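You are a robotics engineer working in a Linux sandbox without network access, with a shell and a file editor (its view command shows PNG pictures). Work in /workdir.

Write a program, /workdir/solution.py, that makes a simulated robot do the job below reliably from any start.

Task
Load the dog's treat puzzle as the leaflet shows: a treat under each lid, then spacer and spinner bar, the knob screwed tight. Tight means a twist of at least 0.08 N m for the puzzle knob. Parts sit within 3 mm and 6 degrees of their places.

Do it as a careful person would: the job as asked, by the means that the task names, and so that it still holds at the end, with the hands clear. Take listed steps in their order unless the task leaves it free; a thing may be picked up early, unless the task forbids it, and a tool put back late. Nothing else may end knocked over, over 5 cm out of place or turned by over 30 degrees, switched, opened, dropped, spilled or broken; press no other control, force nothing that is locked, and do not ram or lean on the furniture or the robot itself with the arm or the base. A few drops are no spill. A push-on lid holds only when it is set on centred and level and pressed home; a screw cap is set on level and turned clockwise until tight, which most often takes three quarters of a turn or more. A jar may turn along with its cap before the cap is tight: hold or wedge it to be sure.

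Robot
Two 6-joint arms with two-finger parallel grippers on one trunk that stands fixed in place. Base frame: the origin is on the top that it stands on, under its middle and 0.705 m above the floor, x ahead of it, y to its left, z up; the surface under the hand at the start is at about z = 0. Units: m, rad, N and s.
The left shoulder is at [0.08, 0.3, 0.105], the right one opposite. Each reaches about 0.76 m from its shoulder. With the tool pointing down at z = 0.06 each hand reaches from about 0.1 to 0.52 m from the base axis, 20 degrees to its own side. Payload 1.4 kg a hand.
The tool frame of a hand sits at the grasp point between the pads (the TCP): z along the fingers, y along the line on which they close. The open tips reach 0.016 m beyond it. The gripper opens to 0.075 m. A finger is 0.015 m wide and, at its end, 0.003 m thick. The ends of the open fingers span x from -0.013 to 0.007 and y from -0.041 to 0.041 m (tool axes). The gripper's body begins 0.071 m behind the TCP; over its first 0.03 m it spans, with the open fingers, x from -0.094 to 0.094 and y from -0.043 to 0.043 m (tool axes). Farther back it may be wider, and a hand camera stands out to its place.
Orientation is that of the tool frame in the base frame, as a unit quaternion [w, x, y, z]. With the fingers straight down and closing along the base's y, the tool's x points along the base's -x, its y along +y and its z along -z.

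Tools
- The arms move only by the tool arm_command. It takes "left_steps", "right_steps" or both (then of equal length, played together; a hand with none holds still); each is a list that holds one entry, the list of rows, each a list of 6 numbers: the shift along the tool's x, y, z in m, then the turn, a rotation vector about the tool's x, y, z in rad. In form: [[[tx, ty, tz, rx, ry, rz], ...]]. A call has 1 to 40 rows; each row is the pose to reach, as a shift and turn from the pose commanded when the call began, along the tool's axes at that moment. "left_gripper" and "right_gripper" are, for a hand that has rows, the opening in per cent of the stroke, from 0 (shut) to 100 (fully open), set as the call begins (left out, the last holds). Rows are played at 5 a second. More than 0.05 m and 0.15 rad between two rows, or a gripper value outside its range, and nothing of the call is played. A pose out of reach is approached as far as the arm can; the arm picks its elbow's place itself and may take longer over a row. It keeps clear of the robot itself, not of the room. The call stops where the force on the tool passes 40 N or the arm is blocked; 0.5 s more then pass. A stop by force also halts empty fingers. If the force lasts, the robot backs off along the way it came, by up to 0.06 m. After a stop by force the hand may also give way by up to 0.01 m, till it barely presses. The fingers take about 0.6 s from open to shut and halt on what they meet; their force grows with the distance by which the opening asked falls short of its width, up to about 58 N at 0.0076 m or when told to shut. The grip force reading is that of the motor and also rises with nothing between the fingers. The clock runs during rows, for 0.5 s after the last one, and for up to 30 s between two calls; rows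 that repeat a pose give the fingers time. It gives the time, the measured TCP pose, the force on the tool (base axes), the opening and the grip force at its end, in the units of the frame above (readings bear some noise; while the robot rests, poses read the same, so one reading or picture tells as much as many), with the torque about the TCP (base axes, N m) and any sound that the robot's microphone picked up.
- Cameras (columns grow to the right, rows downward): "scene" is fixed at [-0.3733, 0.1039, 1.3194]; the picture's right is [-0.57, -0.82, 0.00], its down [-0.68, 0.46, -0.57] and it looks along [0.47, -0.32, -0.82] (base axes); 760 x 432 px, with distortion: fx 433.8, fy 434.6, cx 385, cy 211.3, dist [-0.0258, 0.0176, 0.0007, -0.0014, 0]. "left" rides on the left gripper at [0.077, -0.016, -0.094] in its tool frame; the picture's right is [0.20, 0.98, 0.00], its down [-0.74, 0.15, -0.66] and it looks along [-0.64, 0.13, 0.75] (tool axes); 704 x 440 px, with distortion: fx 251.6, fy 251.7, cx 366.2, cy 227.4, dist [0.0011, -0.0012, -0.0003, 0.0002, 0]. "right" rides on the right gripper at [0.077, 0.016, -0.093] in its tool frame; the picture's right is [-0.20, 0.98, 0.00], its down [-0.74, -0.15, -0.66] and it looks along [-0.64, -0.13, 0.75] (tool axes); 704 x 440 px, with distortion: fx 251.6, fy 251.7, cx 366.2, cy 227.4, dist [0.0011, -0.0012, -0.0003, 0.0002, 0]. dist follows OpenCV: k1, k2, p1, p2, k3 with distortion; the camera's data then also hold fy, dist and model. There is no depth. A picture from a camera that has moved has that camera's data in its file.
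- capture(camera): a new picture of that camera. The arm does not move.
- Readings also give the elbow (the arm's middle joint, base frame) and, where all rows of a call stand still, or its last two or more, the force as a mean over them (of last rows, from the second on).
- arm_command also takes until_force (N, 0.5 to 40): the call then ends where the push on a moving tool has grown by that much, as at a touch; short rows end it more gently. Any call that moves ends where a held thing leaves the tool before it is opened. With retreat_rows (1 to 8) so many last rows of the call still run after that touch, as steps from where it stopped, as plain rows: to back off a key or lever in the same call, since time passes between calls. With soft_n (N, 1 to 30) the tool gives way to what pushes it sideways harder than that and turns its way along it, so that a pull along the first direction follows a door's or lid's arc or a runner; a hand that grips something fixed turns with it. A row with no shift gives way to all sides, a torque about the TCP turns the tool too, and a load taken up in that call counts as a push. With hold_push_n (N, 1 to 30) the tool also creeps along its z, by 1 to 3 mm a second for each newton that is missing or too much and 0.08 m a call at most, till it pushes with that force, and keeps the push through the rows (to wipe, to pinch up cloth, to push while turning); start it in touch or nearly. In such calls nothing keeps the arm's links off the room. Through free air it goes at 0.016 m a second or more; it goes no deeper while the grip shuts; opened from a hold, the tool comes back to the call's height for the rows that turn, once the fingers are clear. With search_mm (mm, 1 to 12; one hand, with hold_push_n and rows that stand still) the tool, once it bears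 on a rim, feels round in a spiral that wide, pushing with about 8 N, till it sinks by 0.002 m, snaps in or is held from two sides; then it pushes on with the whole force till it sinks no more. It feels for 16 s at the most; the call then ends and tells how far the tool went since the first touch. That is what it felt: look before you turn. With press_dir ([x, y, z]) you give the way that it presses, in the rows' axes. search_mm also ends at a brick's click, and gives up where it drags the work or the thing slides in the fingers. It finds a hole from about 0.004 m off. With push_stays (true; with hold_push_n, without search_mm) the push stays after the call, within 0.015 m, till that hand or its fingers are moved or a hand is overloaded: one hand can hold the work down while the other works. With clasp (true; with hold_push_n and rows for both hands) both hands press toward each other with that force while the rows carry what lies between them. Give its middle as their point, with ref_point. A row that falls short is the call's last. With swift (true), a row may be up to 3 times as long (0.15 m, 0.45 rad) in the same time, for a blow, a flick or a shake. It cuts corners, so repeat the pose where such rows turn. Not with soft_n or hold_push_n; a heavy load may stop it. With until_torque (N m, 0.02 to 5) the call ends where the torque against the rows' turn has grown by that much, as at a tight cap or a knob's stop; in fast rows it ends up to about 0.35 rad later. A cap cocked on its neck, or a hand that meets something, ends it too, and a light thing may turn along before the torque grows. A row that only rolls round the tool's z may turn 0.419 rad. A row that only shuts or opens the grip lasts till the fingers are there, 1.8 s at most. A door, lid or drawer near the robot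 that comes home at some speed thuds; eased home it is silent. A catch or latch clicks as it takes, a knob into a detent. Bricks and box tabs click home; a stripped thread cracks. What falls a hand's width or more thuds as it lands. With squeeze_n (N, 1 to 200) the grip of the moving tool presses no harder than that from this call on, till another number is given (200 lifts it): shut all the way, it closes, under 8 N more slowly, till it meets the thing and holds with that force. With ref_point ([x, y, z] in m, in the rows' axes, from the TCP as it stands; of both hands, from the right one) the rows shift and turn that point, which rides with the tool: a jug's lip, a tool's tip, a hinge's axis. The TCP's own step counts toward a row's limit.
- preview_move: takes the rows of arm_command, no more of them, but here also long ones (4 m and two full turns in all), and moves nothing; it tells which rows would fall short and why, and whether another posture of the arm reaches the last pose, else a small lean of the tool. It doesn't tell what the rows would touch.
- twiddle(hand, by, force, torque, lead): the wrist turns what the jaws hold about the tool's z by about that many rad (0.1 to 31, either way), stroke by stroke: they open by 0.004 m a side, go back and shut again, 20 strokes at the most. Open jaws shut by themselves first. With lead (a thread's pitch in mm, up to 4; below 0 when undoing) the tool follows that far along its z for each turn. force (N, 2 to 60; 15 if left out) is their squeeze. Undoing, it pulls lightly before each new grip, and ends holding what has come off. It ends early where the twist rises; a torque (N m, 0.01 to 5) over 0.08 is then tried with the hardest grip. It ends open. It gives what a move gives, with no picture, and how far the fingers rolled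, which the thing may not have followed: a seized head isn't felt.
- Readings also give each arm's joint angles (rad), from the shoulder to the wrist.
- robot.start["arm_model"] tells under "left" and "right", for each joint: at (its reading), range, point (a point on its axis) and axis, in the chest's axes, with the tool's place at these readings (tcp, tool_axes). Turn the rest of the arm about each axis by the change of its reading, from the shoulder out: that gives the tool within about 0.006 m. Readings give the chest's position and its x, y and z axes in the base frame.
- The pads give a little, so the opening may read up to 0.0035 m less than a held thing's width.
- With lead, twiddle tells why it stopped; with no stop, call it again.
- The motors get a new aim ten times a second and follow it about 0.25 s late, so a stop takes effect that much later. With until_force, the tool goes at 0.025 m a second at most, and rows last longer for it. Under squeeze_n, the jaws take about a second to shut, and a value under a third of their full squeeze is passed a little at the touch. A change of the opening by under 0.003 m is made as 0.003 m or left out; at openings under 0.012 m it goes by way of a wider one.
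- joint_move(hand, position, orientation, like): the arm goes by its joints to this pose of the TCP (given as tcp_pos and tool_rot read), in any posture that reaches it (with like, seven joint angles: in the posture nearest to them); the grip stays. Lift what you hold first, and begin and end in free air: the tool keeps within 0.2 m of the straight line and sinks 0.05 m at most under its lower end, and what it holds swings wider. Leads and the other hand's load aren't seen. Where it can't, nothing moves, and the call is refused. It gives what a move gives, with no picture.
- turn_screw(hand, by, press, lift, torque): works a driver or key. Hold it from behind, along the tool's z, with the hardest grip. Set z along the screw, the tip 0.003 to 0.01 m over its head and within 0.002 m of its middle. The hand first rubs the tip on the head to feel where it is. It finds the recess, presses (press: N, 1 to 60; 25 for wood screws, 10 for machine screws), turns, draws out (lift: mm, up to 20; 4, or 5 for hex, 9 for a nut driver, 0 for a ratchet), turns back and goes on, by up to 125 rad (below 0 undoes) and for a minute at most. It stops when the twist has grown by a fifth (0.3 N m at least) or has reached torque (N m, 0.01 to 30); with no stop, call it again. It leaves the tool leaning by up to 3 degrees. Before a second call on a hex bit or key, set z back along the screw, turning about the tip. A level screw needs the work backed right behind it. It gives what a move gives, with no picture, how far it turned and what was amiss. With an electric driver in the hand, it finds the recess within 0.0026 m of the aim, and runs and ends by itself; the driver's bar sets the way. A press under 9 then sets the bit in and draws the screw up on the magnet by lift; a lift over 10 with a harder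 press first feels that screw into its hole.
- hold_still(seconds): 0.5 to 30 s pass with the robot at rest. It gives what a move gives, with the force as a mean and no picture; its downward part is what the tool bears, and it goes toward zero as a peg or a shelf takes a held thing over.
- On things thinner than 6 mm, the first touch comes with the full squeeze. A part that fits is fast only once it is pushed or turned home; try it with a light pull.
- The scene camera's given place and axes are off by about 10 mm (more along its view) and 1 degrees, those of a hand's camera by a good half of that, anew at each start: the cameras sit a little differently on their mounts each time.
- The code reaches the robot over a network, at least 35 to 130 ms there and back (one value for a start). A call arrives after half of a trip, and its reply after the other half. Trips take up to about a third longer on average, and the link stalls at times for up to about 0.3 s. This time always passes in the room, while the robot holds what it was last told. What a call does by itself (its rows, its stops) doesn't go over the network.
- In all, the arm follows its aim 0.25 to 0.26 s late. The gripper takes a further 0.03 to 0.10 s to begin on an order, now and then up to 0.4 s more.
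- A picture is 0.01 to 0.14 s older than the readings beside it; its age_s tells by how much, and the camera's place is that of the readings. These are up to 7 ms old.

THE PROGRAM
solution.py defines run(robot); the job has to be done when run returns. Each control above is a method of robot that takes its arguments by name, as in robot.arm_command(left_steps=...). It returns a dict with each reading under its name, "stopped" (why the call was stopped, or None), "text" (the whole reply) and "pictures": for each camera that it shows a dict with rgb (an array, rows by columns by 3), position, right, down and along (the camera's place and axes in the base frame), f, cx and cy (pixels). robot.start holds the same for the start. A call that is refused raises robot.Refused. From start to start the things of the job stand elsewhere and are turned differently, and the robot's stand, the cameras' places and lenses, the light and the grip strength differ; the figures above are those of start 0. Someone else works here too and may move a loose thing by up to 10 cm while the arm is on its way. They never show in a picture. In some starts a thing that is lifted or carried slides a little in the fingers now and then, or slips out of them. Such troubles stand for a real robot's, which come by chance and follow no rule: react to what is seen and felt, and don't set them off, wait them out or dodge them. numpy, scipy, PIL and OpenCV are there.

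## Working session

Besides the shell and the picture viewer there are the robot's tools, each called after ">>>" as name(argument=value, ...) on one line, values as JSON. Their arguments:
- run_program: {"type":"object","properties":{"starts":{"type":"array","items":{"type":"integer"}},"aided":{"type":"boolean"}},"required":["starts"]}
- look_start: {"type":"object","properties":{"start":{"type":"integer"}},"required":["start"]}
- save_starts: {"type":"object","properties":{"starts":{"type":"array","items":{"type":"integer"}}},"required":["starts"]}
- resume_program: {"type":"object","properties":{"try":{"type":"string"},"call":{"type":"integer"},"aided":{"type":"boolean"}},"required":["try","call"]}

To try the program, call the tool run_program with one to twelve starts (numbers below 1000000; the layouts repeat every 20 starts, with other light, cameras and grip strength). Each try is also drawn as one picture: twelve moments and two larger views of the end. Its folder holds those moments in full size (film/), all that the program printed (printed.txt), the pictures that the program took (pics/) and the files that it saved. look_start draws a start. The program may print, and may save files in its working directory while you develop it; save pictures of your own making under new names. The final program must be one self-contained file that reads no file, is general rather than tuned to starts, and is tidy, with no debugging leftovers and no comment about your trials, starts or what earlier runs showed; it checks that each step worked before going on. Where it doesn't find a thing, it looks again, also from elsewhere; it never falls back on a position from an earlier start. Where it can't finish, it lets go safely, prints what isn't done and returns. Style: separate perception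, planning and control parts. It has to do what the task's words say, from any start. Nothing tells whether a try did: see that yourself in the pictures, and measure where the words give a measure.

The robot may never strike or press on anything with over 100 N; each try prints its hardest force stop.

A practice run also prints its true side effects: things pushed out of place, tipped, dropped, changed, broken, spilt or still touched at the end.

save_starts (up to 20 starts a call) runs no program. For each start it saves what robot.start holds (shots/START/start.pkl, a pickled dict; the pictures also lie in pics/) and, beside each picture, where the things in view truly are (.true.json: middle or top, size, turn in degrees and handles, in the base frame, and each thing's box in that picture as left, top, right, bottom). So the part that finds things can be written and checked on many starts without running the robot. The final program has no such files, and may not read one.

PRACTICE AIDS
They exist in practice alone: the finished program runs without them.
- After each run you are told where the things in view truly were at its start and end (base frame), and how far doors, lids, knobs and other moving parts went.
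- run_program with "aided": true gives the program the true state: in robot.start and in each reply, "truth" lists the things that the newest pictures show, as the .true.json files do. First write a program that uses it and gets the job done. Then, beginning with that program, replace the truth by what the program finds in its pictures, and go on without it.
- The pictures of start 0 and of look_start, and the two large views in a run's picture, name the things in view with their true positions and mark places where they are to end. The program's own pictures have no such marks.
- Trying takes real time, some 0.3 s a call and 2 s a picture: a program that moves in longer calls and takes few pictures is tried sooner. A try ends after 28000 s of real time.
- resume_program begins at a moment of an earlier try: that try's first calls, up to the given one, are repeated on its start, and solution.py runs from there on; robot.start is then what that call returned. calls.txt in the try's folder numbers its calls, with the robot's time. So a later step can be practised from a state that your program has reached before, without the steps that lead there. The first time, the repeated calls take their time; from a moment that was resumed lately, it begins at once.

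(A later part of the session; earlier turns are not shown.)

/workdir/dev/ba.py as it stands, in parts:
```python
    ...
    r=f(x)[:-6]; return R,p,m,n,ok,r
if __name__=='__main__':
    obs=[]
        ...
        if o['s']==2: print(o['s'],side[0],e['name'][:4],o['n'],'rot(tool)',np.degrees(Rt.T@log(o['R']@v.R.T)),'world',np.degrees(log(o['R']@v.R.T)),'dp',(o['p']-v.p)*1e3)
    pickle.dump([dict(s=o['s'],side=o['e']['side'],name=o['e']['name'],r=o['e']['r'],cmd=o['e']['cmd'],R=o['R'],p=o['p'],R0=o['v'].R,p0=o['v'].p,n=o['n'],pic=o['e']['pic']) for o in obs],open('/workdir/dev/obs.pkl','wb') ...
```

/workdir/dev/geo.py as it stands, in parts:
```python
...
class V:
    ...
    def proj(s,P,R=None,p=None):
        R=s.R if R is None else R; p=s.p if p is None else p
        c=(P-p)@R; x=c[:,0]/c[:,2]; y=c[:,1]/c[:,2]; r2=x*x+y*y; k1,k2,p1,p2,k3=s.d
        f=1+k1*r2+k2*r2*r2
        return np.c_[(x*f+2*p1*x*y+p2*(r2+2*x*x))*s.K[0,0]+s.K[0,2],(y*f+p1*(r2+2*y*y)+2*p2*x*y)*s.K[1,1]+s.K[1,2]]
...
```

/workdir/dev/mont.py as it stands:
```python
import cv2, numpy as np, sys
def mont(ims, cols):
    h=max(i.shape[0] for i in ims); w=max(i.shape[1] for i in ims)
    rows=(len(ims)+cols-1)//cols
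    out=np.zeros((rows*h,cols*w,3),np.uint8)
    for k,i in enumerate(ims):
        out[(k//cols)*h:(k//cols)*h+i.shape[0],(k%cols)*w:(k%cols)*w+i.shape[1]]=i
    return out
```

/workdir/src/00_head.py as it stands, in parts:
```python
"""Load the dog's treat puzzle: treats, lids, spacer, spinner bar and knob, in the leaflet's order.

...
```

```bash
cd /workdir; cat > dev/show.py <<'EOF'
import sys; sys.path.insert(0,'/workdir/dev')
from mont import *
import pickle
def load(s):
    L,_=pickle.load(open(f'/workdir/runs/004_start{s}/log.pkl','rb'))
    for e in L: e['pic']['rgb']=cv2.imdecode(e['pic']['rgb'],1)
    return L
if __name__=='__main__':
    ims=[]
    for s,i in [(18,0),(18,1),(18,2),(18,4),(13,1),(13,5),(9,6),(9,7),(9,8),(9,9),(6,0),(16,7)]:
        im=load(s)[i]['pic']['rgb'][...,::-1].copy(); cv2.putText(im,f'{s}/{i}',(10,430),0,1,(0,255,255),2); ims.append(cv2.resize(im,None,fx=.75,fy=.75,interpolation=cv2.INTER_AREA))
    cv2.imwrite('/workdir/view/a.png',mont(ims,3))
EOF
python3 dev/show.py
```

```text
(no output)
```

View /workdir/view/a.png

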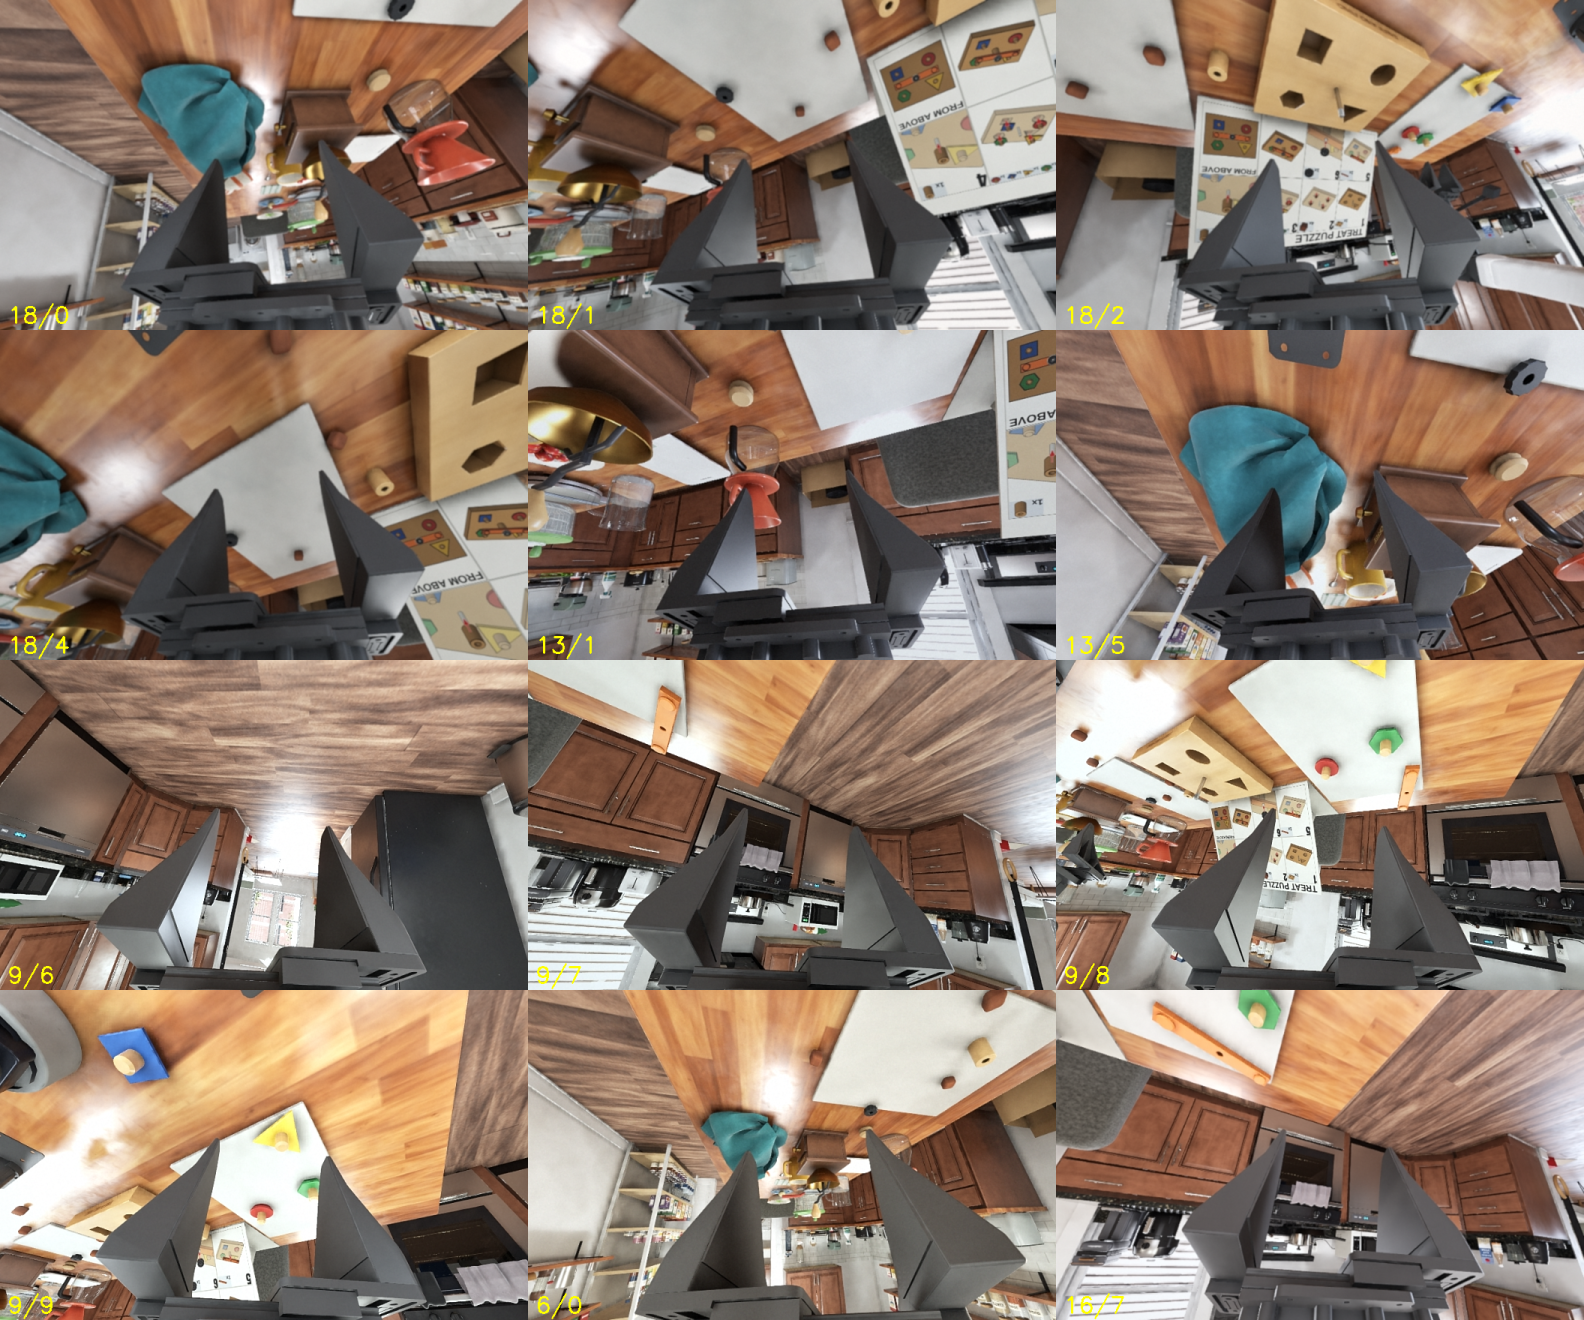

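```bash
cd /workdir; python3 - <<'EOF'
import sys; sys.path.insert(0,'/workdir/dev')
from show import *
from geo import V
import numpy as np
np.set_printoptions(linewidth=200,suppress=True,precision=0)
ims=[]
def crop(s,i,x,y,h):
    im=D[s][i]['pic']['rgb'][...,::-1]; im=cv2.copyMakeBorder(im,100,100,100,100,0)[y-h+100:y+h+100,x-h+100:x+h+100]
    im=cv2.resize(im,(200,200),interpolation=cv2.INTER_CUBIC); cv2.putText(im,f'{s}/{i}',(3,15),0,.5,(0,255,255),1); return im
D={s:load(s) for s in [0,1,3,4,5,6,9,10,12,13,16,18]}
for s,L in D.items():
    T={}
    for e in L:
        for t in e['truth']: T[(t['name'],tuple(t['centre']))]=t
    for t in T.values():
        if 'size' not in t: continue
        if (t['name']=='dog treat' and t['centre'][2]<0.012) or (t['name']=='wooden spacer' and t['centre'][2]<0.02) or (t['name']=='puzzle knob' and t['tilt']) or (t['name']=='spinner bar' and s in(0,3,4,5,6,18)):
            best=None
            for i,e in enumerate(L):
                v=V(e['pic']); c=(np.array(t['centre'])-v.p)@v.R
                if c[2]<0.05: continue
                u=v.proj(np.array([t['centre']]))[0]
                if 25<u[0]<680 and 20<u[1]<190 and (best is None or c[2]<best[0]): best=(c[2],i,u)
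            if best: ims.append(crop(s,best[1],int(best[2][0]),int(best[2][1]),int(251/best[0]*(0.1 if 'bar' in t['name'] else 0.05))))
            else: print('none',s,t['name'],t['centre'])
cv2.imwrite('/workdir/view/a.png',mont(ims,7))
EOF
```

```text
(no output)
```

View /workdir/view/a.png

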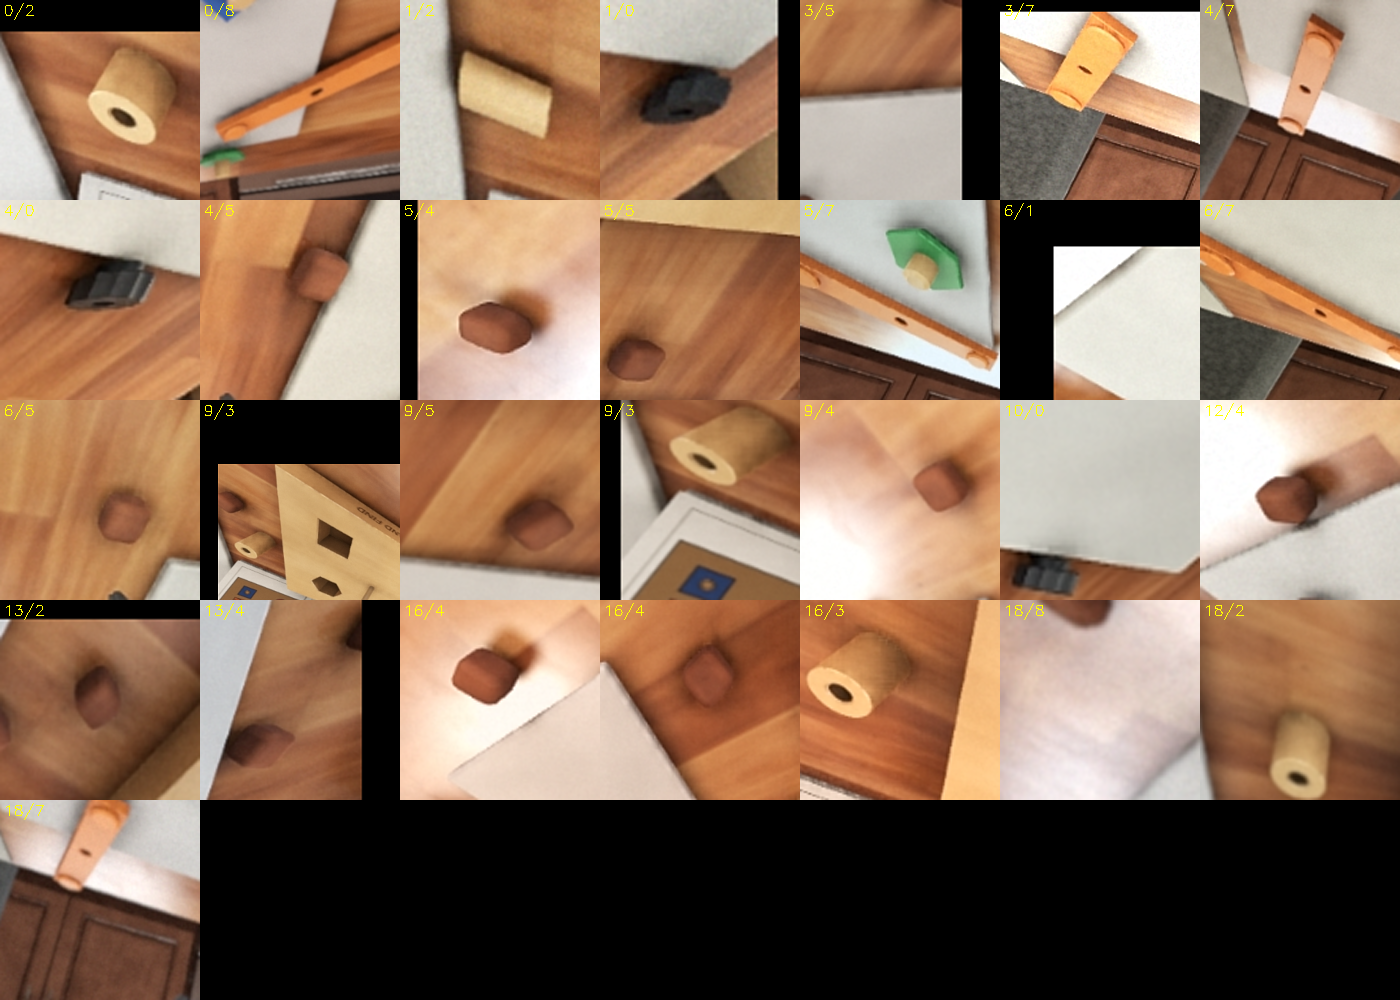

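```bash
cd /workdir && ls && ls src dev view runs && cat src/00_head.py src/10_geometry.py
```

```text
dev
pics
runs
shots
solution.py
src
start0
view
dev:
an1.py
an2.py
an3.py
an4.py
ba.py
ex1.py
ex2.py
ex3.py
geo.py
kin.py
mont.py
obs.pkl
show.py

runs:
002_start0
003_start1
003_start2
003_start7
004_start0
004_start1
004_start10
004_start12
004_start13
004_start16
004_start18
004_start3
004_start4
004_start5
004_start6
004_start9

src:
00_head.py
10_geometry.py

view:
a.png
b.png
sc0.png
sc1.png
sc2.png
sc3.png
z.png
"""Load the dog's treat puzzle: treats, lids, spacer, spinner bar and knob, in the leaflet's order.

The file has five parts: geometry, the shapes of the things, perception, planning and control.
The hand cameras fit the known shapes to the edges in their pictures. The puzzle doubles as the
target on which the arms' joint readings are calibrated.
"""

from dataclasses import dataclass, field, replace

import cv2
import numpy as np
from scipy.spatial.transform import Rotation

# ----------------------------------------------------------------------------
# Geometry: poses are 4 x 4 matrices in the robot's base frame
# ----------------------------------------------------------------------------

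UP = np.array([0.0, 0.0, 1.0])
DOWN = np.diag([-1.0, 1.0, -1.0])       # tool axes with the fingers straight down


def unit(v):
    v = np.asarray(v, float)
    return v / np.maximum(np.linalg.norm(v, axis=-1, keepdims=True), 1e-12)


def wrap(angle, period=2 * np.pi):
    return (angle + period / 2) % period - period / 2


def turn(rotvec):
    return Rotation.from_rotvec(np.asarray(rotvec, float)).as_matrix()


def rotvec_of(rot):
    return Rotation.from_matrix(rot).as_rotvec()


def turn_z(angle):
    return turn(np.multiply.outer(angle, UP))


def turn_onto(a, b):
    """The smallest rotation that takes direction a to direction b."""
    a, b = unit(a), unit(b)
    axis = np.cross(a, b)
    return turn(unit(axis) * np.arctan2(np.linalg.norm(axis), a @ b))


def pose(rot=np.eye(3), pos=np.zeros(3)):
    rot, pos = np.asarray(rot, float), np.asarray(pos, float)
    out = np.zeros(np.broadcast_shapes(rot.shape[:-2], pos.shape[:-1]) + (4, 4))
    out[..., :3, :3], out[..., :3, 3], out[..., 3, 3] = rot, pos, 1.0
    return out


def inverse(frame):
    rot = np.swapaxes(frame[..., :3, :3], -1, -2)
    return pose(rot, -np.einsum("...ij,...j->...i", rot, frame[..., :3, 3]))


def apply(frame, points):
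    """Points (n, 3) taken from the frame, or from a stack of frames, to its parent."""
    return np.asarray(points) @ np.swapaxes(frame[..., :3, :3], -1, -2) + frame[..., None, :3, 3]


def shifted(frame, offset):
    out = np.array(frame)
    out[..., :3, 3] += offset
    return out


def nudged(frame, step):
    """The frame shifted by step[:3] and turned about its own origin by step[3:]."""
    return pose(turn(step[3:]) @ frame[:3, :3], frame[:3, 3] + step[:3])


def step_between(a, b):
    """The step for which nudged(a, step) is b."""
    return np.r_[b[:3, 3] - a[:3, 3], rotvec_of(b[:3, :3] @ a[:3, :3].T)]


def between(a, b, count):
    """Evenly spaced poses after a, up to and including b."""
    step = step_between(a, b)
    share = np.arange(1, count + 1)[:, None] / count
    return pose(turn(share * step[3:]) @ a[:3, :3], a[:3, 3] + share * step[:3])


def tilt_of(frame):
    return np.arccos(np.clip(frame[..., 2, 2], -1.0, 1.0))


def yaw_of(frame):
    rot = turn_onto(frame[:3, 2], UP) @ frame[:3, :3]
    return np.arctan2(rot[1, 0], rot[0, 0])


def gap_xy(a, b):
    return np.linalg.norm(np.asarray(a)[..., :2] - np.asarray(b)[..., :2], axis=-1)


class Kinematics:
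    """Forward and inverse kinematics of one arm, from the robot's own description."""

    JOINTS = [0, 1, 3, 4, 5, 6]
    SQUARE = np.array([0.0, 0.0, np.pi / 2, np.pi / 2, np.pi / 2, 0.0])   # upper arm up, tool down

    def __init__(self, start, side):
        model, chest = start["arm_model"][side], np.array(start["chest position"])
        self.limits = np.array(model["range"])[self.JOINTS]
        self.zero = np.array(model["at"])[self.JOINTS]
        self.points = np.array(model["point"])[self.JOINTS] + chest
        self.axes = unit(np.array(model["axis"])[self.JOINTS])
        self.home = pose(turn(rotvec_of(np.array(model["tool_axes"]).T)), np.array(model["tcp"]) + chest)
        links = self.links(self.SQUARE)
        self.points = np.array([apply(link, [p])[0] for link, p in zip(links, self.points)])
        self.axes = np.round([link[:3, :3] @ a for link, a in zip(links, self.axes)])
        self.home = pose(DOWN, (links[5] @ self.home)[:3, 3])
        self.zero = self.SQUARE
        self.base = np.r_[self.points[0, :2], 0.0]
        self.wrist = np.r_[self.points[5, :2], self.points[4, 2]]

    def links(self, q):
        """How far each link has moved from its place in the square posture: (..., 6, 4, 4)."""
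        q = np.asarray(q, float)
        rot = turn(((q - self.zero)[..., None] * self.axes).reshape(-1, 3)).reshape(q.shape + (3, 3))
        out = pose(rot, self.points - np.einsum("...ij,...j->...i", rot, self.points))
        for joint in range(1, 6):
            out[..., joint, :, :] = out[..., joint - 1, :, :] @ out[..., joint, :, :]
        return out

    def forward(self, q):
        return self.links(q)[..., 5, :, :] @ self.home

    def solve(self, tools):
        """Joint angles (elbow up) for a stack of tool poses; NaN where they are out of reach."""
        move = np.reshape(tools, (-1, 4, 4)) @ inverse(self.home)
        wrist = apply(move, [self.wrist])[:, 0] - self.base
        swing = np.arctan2(wrist[:, 1], wrist[:, 0])
        rot = turn_z(-swing) @ move[:, :3, :3]
        pitch = np.arctan2(rot[:, 0, 2], rot[:, 2, 2])
        side = -np.arcsin(np.clip(rot[:, 1, 2], -1.0, 1.0))
        roll = np.arctan2(rot[:, 1, 0], rot[:, 1, 1])
        upper, fore = self.points[2] - self.points[1], self.points[3] - self.points[2]
        a, b, drop = np.linalg.norm(upper), np.linalg.norm(fore), self.points[3, 2] - self.wrist[2]
        out = np.hypot(wrist[:, 0], wrist[:, 1]) + drop * np.sin(pitch) - (self.points[1, 0] - self.base[0])
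        high = wrist[:, 2] + drop * np.cos(pitch) - self.points[1, 2]
        cosine = (out ** 2 + high ** 2 - a * a - b * b) / (2 * a * b)
        bend = np.arccos(np.where(np.abs(cosine) < 1.0, cosine, np.nan))
        shoulder = np.arctan2(out, high) - np.arctan2(b * np.sin(bend), a + b * np.cos(bend))
        elbow = bend - np.arctan2(fore[0], fore[2])
        q = np.c_[swing, shoulder, elbow, pitch - shoulder - elbow, side, roll] * self.axes.sum(axis=1)
        return (q + self.zero).reshape(np.shape(tools)[:-2] + (6,))
```

```bash
cd /workdir && cat dev/ba.py dev/geo.py dev/show.py dev/mont.py; cat dev/ex3.py
```

```text
from geo import *
from scipy.optimize import least_squares
def poly(c,r,n,ph,m):
    a=ph+2*np.pi*np.arange(n+1)/n; V_=np.c_[np.cos(a),np.sin(a)]*r+c
    t=np.linspace(0.15,0.85,m) if m>1 else np.array([0.5])
    P=np.concatenate([V_[i]+np.outer(t,V_[i+1]-V_[i]) for i in range(n)]); T=np.repeat(np.diff(V_,axis=0),m,0); T/=np.linalg.norm(T,axis=1)[:,None]
    return P,T
G0=np.array([0.0445,0.062,0.0495,-0.062,-0.05,0.062,-0.05,-0.062, 0.0324,0.0228,0.021,0.0266, 0,0,0, 0.1,0.12])
def model(g):
    Ps=[];Ts=[];S=[]
    for i,(n,ph,m) in enumerate([(3,g[12],10),(6,np.pi/6+g[13],5),(30,0,1),(4,np.pi/4+g[14],8)]):
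        P,T=poly(g[2*i:2*i+2],g[8+i],n,ph,m); Ps.append(P);Ts.append(T);S+= [i]*len(P)
    P,T=poly(np.zeros(2),np.sqrt(2),4,np.pi/4,25); Ps.append(P*g[15:17]); Ts.append(-T); S+=[4]*len(P)
    P=np.concatenate(Ps);T=np.concatenate(Ts)
    return np.c_[P,np.zeros(len(P))],np.c_[T,np.zeros(len(P))],np.array(S)
def wells(v):
    L=v.lab[...,0]; r=v.rgb.astype(np.float32)+1
    top=((r[...,1]/r[...,0]>0.77)&(r[...,1]/r[...,0]<0.93)&(r[...,2]/r[...,0]<0.8)&(L>58)).astype(np.uint8)
    return top
def measure(v,P,T,R,p,rad):
    uv=v.proj(P,R,p); t=v.proj(P+T*1e-4,R,p)-uv; t/=np.linalg.norm(t,axis=1)[:,None]
    Nw=np.cross(T,[0,0,1.]); n=np.c_[t[:,1],-t[:,0]]; n*=np.sign(((v.proj(P+Nw*1e-4,R,p)-uv)*n).sum(1))[:,None]  # toward top face
    s=np.arange(-rad-4,rad+4.01,0.5); xy=(uv[:,None]+s[None,:,None]*n[:,None]).astype(np.float32)
    c=cv2.remap(v.lab,xy[...,0],xy[...,1],cv2.INTER_LINEAR)
    g=np.linalg.norm(c[:,10:-6]-c[:,6:-10],axis=2); inn=c[:,16:]; out=c[:,:-16]
    h=np.degrees(np.arctan2(inn[...,2],inn[...,1])); like=(h>72)&(h<100)&(inn[...,0]>55)&(inn[...,2]>12)
    grey=(np.hypot(out[...,1],out[...,2])<8)&(out[...,0]<50)
    sc=g*like*~grey; k=np.clip(sc.argmax(1),1,sc.shape[1]-2); i=np.arange(len(P))
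    a,b,cc=g[i,k-1],g[i,k],g[i,k+1]; off=s[8:-8][k]+0.5*np.clip(0.5*(a-cc)/np.minimum(a-2*b+cc,-1e-6),-1,1)
    ok=(sc[i,k]>6)&(uv[:,0]>8)&(uv[:,0]<696)&(uv[:,1]>6)&(uv[:,1]<400)&(((P-p)@R)[:,2]>0.02)
    return uv+off[:,None]*n,n,ok
C=np.array([0.317,-0.06,0.04])
def fit(v,g,R,p,rads):
    P,T,S=model(g); P=P+C
    for rad in rads:
        m,n,ok=measure(v,P,T,R,p,rad)
        def f(x): return np.r_[((v.proj(P[ok],rv(x[:3])@R,p+x[3:])-m[ok])*n[ok]).sum(1),x[:3]/0.1,x[3:]/0.02]
        x=least_squares(f,np.zeros(6),loss='cauchy',f_scale=max(0.5,rad/6),x_scale=[1,1,1,.2,.2,.2]).x
        R=rv(x[:3])@R; p=p+x[3:]
    r=f(x)[:-6]; return R,p,m,n,ok,r
if __name__=='__main__':
    obs=[]
    for s in [1,2,7]:
        L=pickle.load(open(f'/workdir/runs/003_start{s}/log.pkl','rb'))
        for e in L:
            if 'pic' not in e: continue
            v=V(e['pic']); R,p,m,n,ok,r=fit(v,G0,v.R,v.p,[30,24,16,10,6,4])
            good=(abs(r)<1.5).sum()
            if good>90 and good>0.75*len(r): obs.append(dict(s=s,e=e,v=v,R=R,p=p))
    print(len(obs)); g=G0.copy()
    for it in range(6):
        H=np.zeros((15,15)); b=np.zeros(15); allr=[]
        for o in obs:
            o['R'],o['p'],m,n,ok,r=fit(o['v'],g,o['R'],o['p'],[4,3]); o['n']=(abs(r)<1).sum()
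            def f(x): return ((o['v'].proj(model(g+np.r_[x[6:],0,0])[0][ok]+C,rv(x[:3])@o['R'],o['p']+x[3:6])-m[ok])*n[ok]).sum(1)
            r=f(np.zeros(21)); J=np.array([(f(np.eye(21)[i]*1e-5)-r)/1e-5 for i in range(21)]).T; w=1/(1+(r/0.5)**2)
            A=J.T@(J*w[:,None]); bb=J.T@(w*r); K=A[6:,:6]@np.linalg.inv(A[:6,:6]); H+=A[6:,6:]-K@A[:6,6:]; b+=bb[6:]-K@bb[:6]; allr+=list(r)
        g[:15]-=np.linalg.solve(H,b); print(g*1e3,np.median(np.abs(allr)))
    for o in obs:
        e=o['e']; v=o['v']; side=e['side']; Rt=q2m(e['r'][side+'_tool_rot'])
        if o['s']==2: print(o['s'],side[0],e['name'][:4],o['n'],'rot(tool)',np.degrees(Rt.T@log(o['R']@v.R.T)),'world',np.degrees(log(o['R']@v.R.T)),'dp',(o['p']-v.p)*1e3)
    pickle.dump([dict(s=o['s'],side=o['e']['side'],name=o['e']['name'],r=o['e']['r'],cmd=o['e']['cmd'],R=o['R'],p=o['p'],R0=o['v'].R,p0=o['v'].p,n=o['n'],pic=o['e']['pic']) for o in obs],open('/workdir/dev/obs.pkl','wb'))
import sys,pickle,cv2; sys.path.insert(0,'/workdir/dev')
from kin import *
from mont import mont
np.set_printoptions(linewidth=200,suppress=True,precision=2)
class V:
    def __init__(s,pic):
        s.rgb=pic['rgb']; s.p=np.array(pic['position'],float); s.R=Rot.from_matrix(np.c_[pic['right'],pic['down'],pic['along']]).as_matrix()
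        s.K=np.array([[pic['f'],0,pic['cx']],[0,pic['fy'],pic['cy']],[0,0,1]]); s.d=np.array(pic['dist'],float)
        s.lab=cv2.cvtColor(cv2.GaussianBlur(s.rgb.astype(np.float32)/255,(0,0),0.7),cv2.COLOR_RGB2Lab)
    def proj(s,P,R=None,p=None):
        R=s.R if R is None else R; p=s.p if p is None else p
        c=(P-p)@R; x=c[:,0]/c[:,2]; y=c[:,1]/c[:,2]; r2=x*x+y*y; k1,k2,p1,p2,k3=s.d
        f=1+k1*r2+k2*r2*r2
        return np.c_[(x*f+2*p1*x*y+p2*(r2+2*x*x))*s.K[0,0]+s.K[0,2],(y*f+p1*(r2+2*y*y)+2*p2*x*y)*s.K[1,1]+s.K[1,2]]
    def ray(s,uv):
        n=cv2.undistortPoints(np.asarray(uv,float).reshape(-1,1,2),s.K,s.d).reshape(-1,2)
        d=np.c_[n,np.ones(len(n))]@s.R.T; return d/np.linalg.norm(d,axis=1)[:,None]
    def plane(s,uv,z):
        d=s.ray(uv); return s.p+d*((z-s.p[2])/d[:,2])[:,None]
def ortho(v,c,z,half=0.2,res=0.0005):
    g=np.arange(-half,half,res); X,Y=np.meshgrid(-g,-g,indexing='ij')
    uv=v.proj(np.c_[X.ravel()+c[0],Y.ravel()+c[1],np.full(X.size,z)]).astype(np.float32).reshape(len(g),len(g),2)
    return cv2.remap(v.rgb,uv[...,0],uv[...,1],cv2.INTER_CUBIC)
import sys; sys.path.insert(0,'/workdir/dev')
from mont import *
import pickle
def load(s):
    L,_=pickle.load(open(f'/workdir/runs/004_start{s}/log.pkl','rb'))
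    for e in L: e['pic']['rgb']=cv2.imdecode(e['pic']['rgb'],1)
    return L
if __name__=='__main__':
    ims=[]
    for s,i in [(18,0),(18,1),(18,2),(18,4),(13,1),(13,5),(9,6),(9,7),(9,8),(9,9),(6,0),(16,7)]:
        im=load(s)[i]['pic']['rgb'][...,::-1].copy(); cv2.putText(im,f'{s}/{i}',(10,430),0,1,(0,255,255),2); ims.append(cv2.resize(im,None,fx=.75,fy=.75,interpolation=cv2.INTER_AREA))
    cv2.imwrite('/workdir/view/a.png',mont(ims,3))
import cv2, numpy as np, sys
def mont(ims, cols):
    h=max(i.shape[0] for i in ims); w=max(i.shape[1] for i in ims)
    rows=(len(ims)+cols-1)//cols
    out=np.zeros((rows*h,cols*w,3),np.uint8)
    for k,i in enumerate(ims):
        out[(k//cols)*h:(k//cols)*h+i.shape[0],(k%cols)*w:(k%cols)*w+i.shape[1]]=i
    return out

import pickle,time
def m2q(R):
    q=Rotation.from_matrix(R).as_quat(); return [float(q[3]),float(q[0]),float(q[1]),float(q[2])]
def rp(r,side):
    q=r[side+'_tool_rot']; return pose(Rotation.from_quat([q[1],q[2],q[3],q[0]]).as_matrix(),r[side+'_tcp_pos'])
class A:
    def __init__(s,robot,side,L):
        s.r=robot; s.side=side; s.k=Kinematics(robot.start,side); s.st=robot.start; s.L=L; s.cmd=None; s.sg=1 if side=='left' else -1
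    def at(s,az,r,z,tilt,roll=0):
        Z=turn_z(np.radians(az)*s.sg); return pose(Z@turn([0,-np.radians(tilt),0])@turn_z(np.radians(roll))@DOWN,s.k.base+Z@[r,0,z])
    def q(s): return s.k.solve(rp(s.st,s.side))
    def jm(s,T):
        try: r=s.r.joint_move(hand=s.side,position=[float(x) for x in T[:3,3]],orientation=m2q(T[:3,:3]))
        except s.r.Refused as e: print('refused',T[:3,3],e); return False
        if r['stopped']: print(r['stopped'])
        s.cmd=T; s.st=r; return True
    def rel(s,Ts):
        D=inverse(s.cmd)@Ts; return [np.c_[D[:,:3,3],rotvec_of(D[:,:3,:3])].tolist()]
    def rows(s,qs):
        Ts=s.k.forward(np.array(qs)); s.st=s.r.arm_command(**{s.side+'_steps':s.rel(Ts)}); s.cmd=Ts[-1]
    def cap(s,name):
        r=s.r.capture(camera=s.side); p=dict(r['pictures'][s.side]); p['rgb']=cv2.imencode('.png',p['rgb'])[1]
        s.L.append(dict(name=name,side=s.side,cmd=s.cmd,r={k:v for k,v in s.st.items() if k not in('truth','pictures','text')},pic=p,truth=r['truth']))
def run(robot):
    L=[];F=[]; rng=np.random.default_rng(int(abs(robot.start['pictures']['scene']['position'][1])*1e4))
    probe=abs(robot.start['pictures']['scene']['position'][1]-0.1039)<1e-3
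    try:
      for side in ['right','left']:
        a=A(robot,side,L); a.k
        p=np.array(robot.start[side+'_tcp_pos'])-a.k.base; az0=np.degrees(np.arctan2(p[1],p[0]))*a.sg
        a.jm(a.at(az0,0.25,0.2,20))
        for v in [(70,.22,.24,28),(15,.22,.24,28),(-40,.22,.24,28),(-45,.15,.14,2),(15,.15,.14,2),(75,.15,.14,2)]:
            if a.jm(a.at(*v)): a.cap(str(v))
        if probe and side=='left':
            a.jm(a.at(0,.2,.14,2)); out=[]
            def pv(tag,Ts):
                t=robot.preview_move(**{side+'_steps':a.rel(np.array(Ts))})['text']; print(tag,t[:260])
            for roll in [0,45,90,-90]:
              for tilt in [0,-15]:
                for z in [0.02,0.07]:
                    pv(('base',roll,tilt,z),[a.at(0,r,z,tilt,roll) for r in np.arange(0.2,0.04,-0.01)])
            for roll in [0,90,-90]:
              for r in [0.18,0.23,0.3]:
                for z in [0.03,0.13]:
                    pv(('pole',roll,r,z),[a.at(az,r,z,0,roll) for az in np.arange(-40,-110,-5)])
        elif side=='right' or True:
            D=np.array([4,14,11,12,9,8])*1e-3
            T0=a.at(10,0.3,0.12,3); a.jm(T0); c=np.zeros(6)
            for i in range(16):
                mode=i%4; q=a.q(); lag=a.k.solve(a.cmd)-q
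                goal=a.k.solve(shifted(T0,rng.normal(0,0.002,3))); dq=goal-q; sg=np.sign(dq)
                if mode==0: qs=[goal+c+D*sg]
                elif mode==1: qs=[q+dq*k/3+c+D*sg for k in(1,2,3)]
                elif mode==2: qs=[goal+c+D*k*(-1)**j for j,k in enumerate([2,1.8,1.6,1.4,1.2,1,0.8,0])]
                else: qs=[goal+c+D*sg,goal+c+D*sg,goal+c]
                a.rows(qs); q1=a.q(); F.append(dict(side=side,mode=mode,q=q,lag=lag,goal=goal,q1=q1,cmd=qs[-1],p1=a.st[side+'_tcp_pos'],pg=a.k.forward(goal)[:3,3]))
        a.jm(a.at(45,.2,.2,20))
    finally:
        pickle.dump((L,F),open('log.pkl','wb'))
    print(' '*1500)
```

View /workdir/start0/pics/000_scene.png

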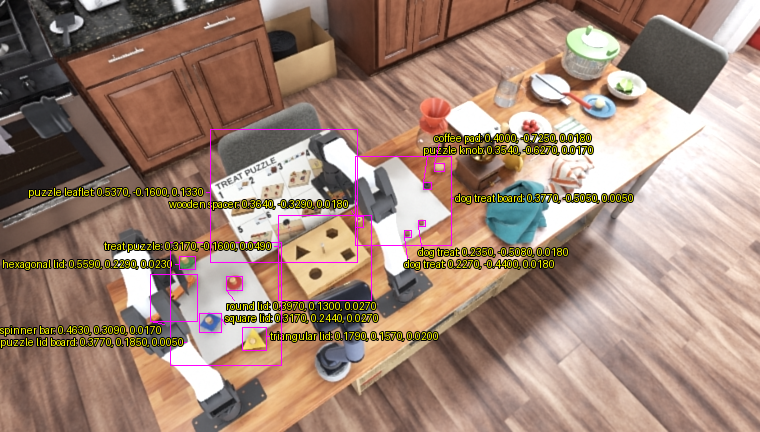

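```bash
cd /workdir && cat > /tmp/v.py <<'E'
import sys; sys.path.insert(0,'/workdir/dev')
from show import *
ims=[]
for s,i in [(0,3),(0,4),(0,9),(0,10),(1,3),(1,4)]:
    im=load(s)[i]['pic']['rgb'][...,::-1].copy(); cv2.putText(im,f'{s}/{i}',(10,430),0,1,(0,255,255),2); ims.append(im)
cv2.imwrite('/workdir/view/a.png',mont(ims,2))
E
python3 /tmp/v.py; cat dev/an2.py; python3 -c "
import json
for t in json.load(open('shots/0/pics/000_scene.true.json')) if False else []: pass
"; ls shots/0 shots/0/pics
```

```text
from geo import *
from scipy.optimize import least_squares
obs=pickle.load(open('obs.pkl','rb'))
for s in [1,2,7]:
  st=pickle.load(open(f'/workdir/shots/{s}/start.pkl','rb'))
  for side in ['right','left']:
    k=Kin(st,side); O=[o for o in obs if o['s']==s and o['side']==side]
    for o in O:
        q=np.array(o['r'][side+'_joint angles'])[k.J]; o['q']=q
        o['lag']=k.ik(*o['cmd'],q)[0]-q
        p,R,P,A=k.fk(q,True); o['P']=P;o['A']=A;o['Rt']=R;o['pt']=p
    for mode in [0,1]:
        def f(x):
            r=[]
            for o in O:
                dq=x[:6]+mode*x[12:18]*np.tanh(o['lag']/0.004)
                w=dq@o['A']+o['Rt']@x[6:9]; dp=(np.cross(o['A'],o['p0']-o['P'])*dq[:,None]).sum(0)+o['Rt']@x[9:12]
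                r+=[(log(o['R']@o['R0'].T)-w)/0.002,(o['p']-o['p0']-dp)/0.0004]
            return np.concatenate(r+[x[:6]/0.03,x[6:9]/0.01,x[9:12]/0.005,x[12:]/0.01])
        x=least_squares(f,np.zeros(18)).x; r=f(x)[:-18].reshape(-1,6)
        print(s,side[0],len(O),'dq',np.degrees(x[:6]),'mrot',np.degrees(x[6:9]),'mt',x[9:12]*1e3,('bl',np.degrees(x[12:])) if mode else '','rms',np.degrees(r[:,:3].std(0)*0.002),r[:,3:].std(0)*0.4)
shots/0:
pics
start.pkl

shots/0/pics:
000_left.json
000_left.png
000_left.true.json
000_right.json
000_right.png
000_right.true.json
000_scene.json
000_scene.png
000_scene.true.json
```

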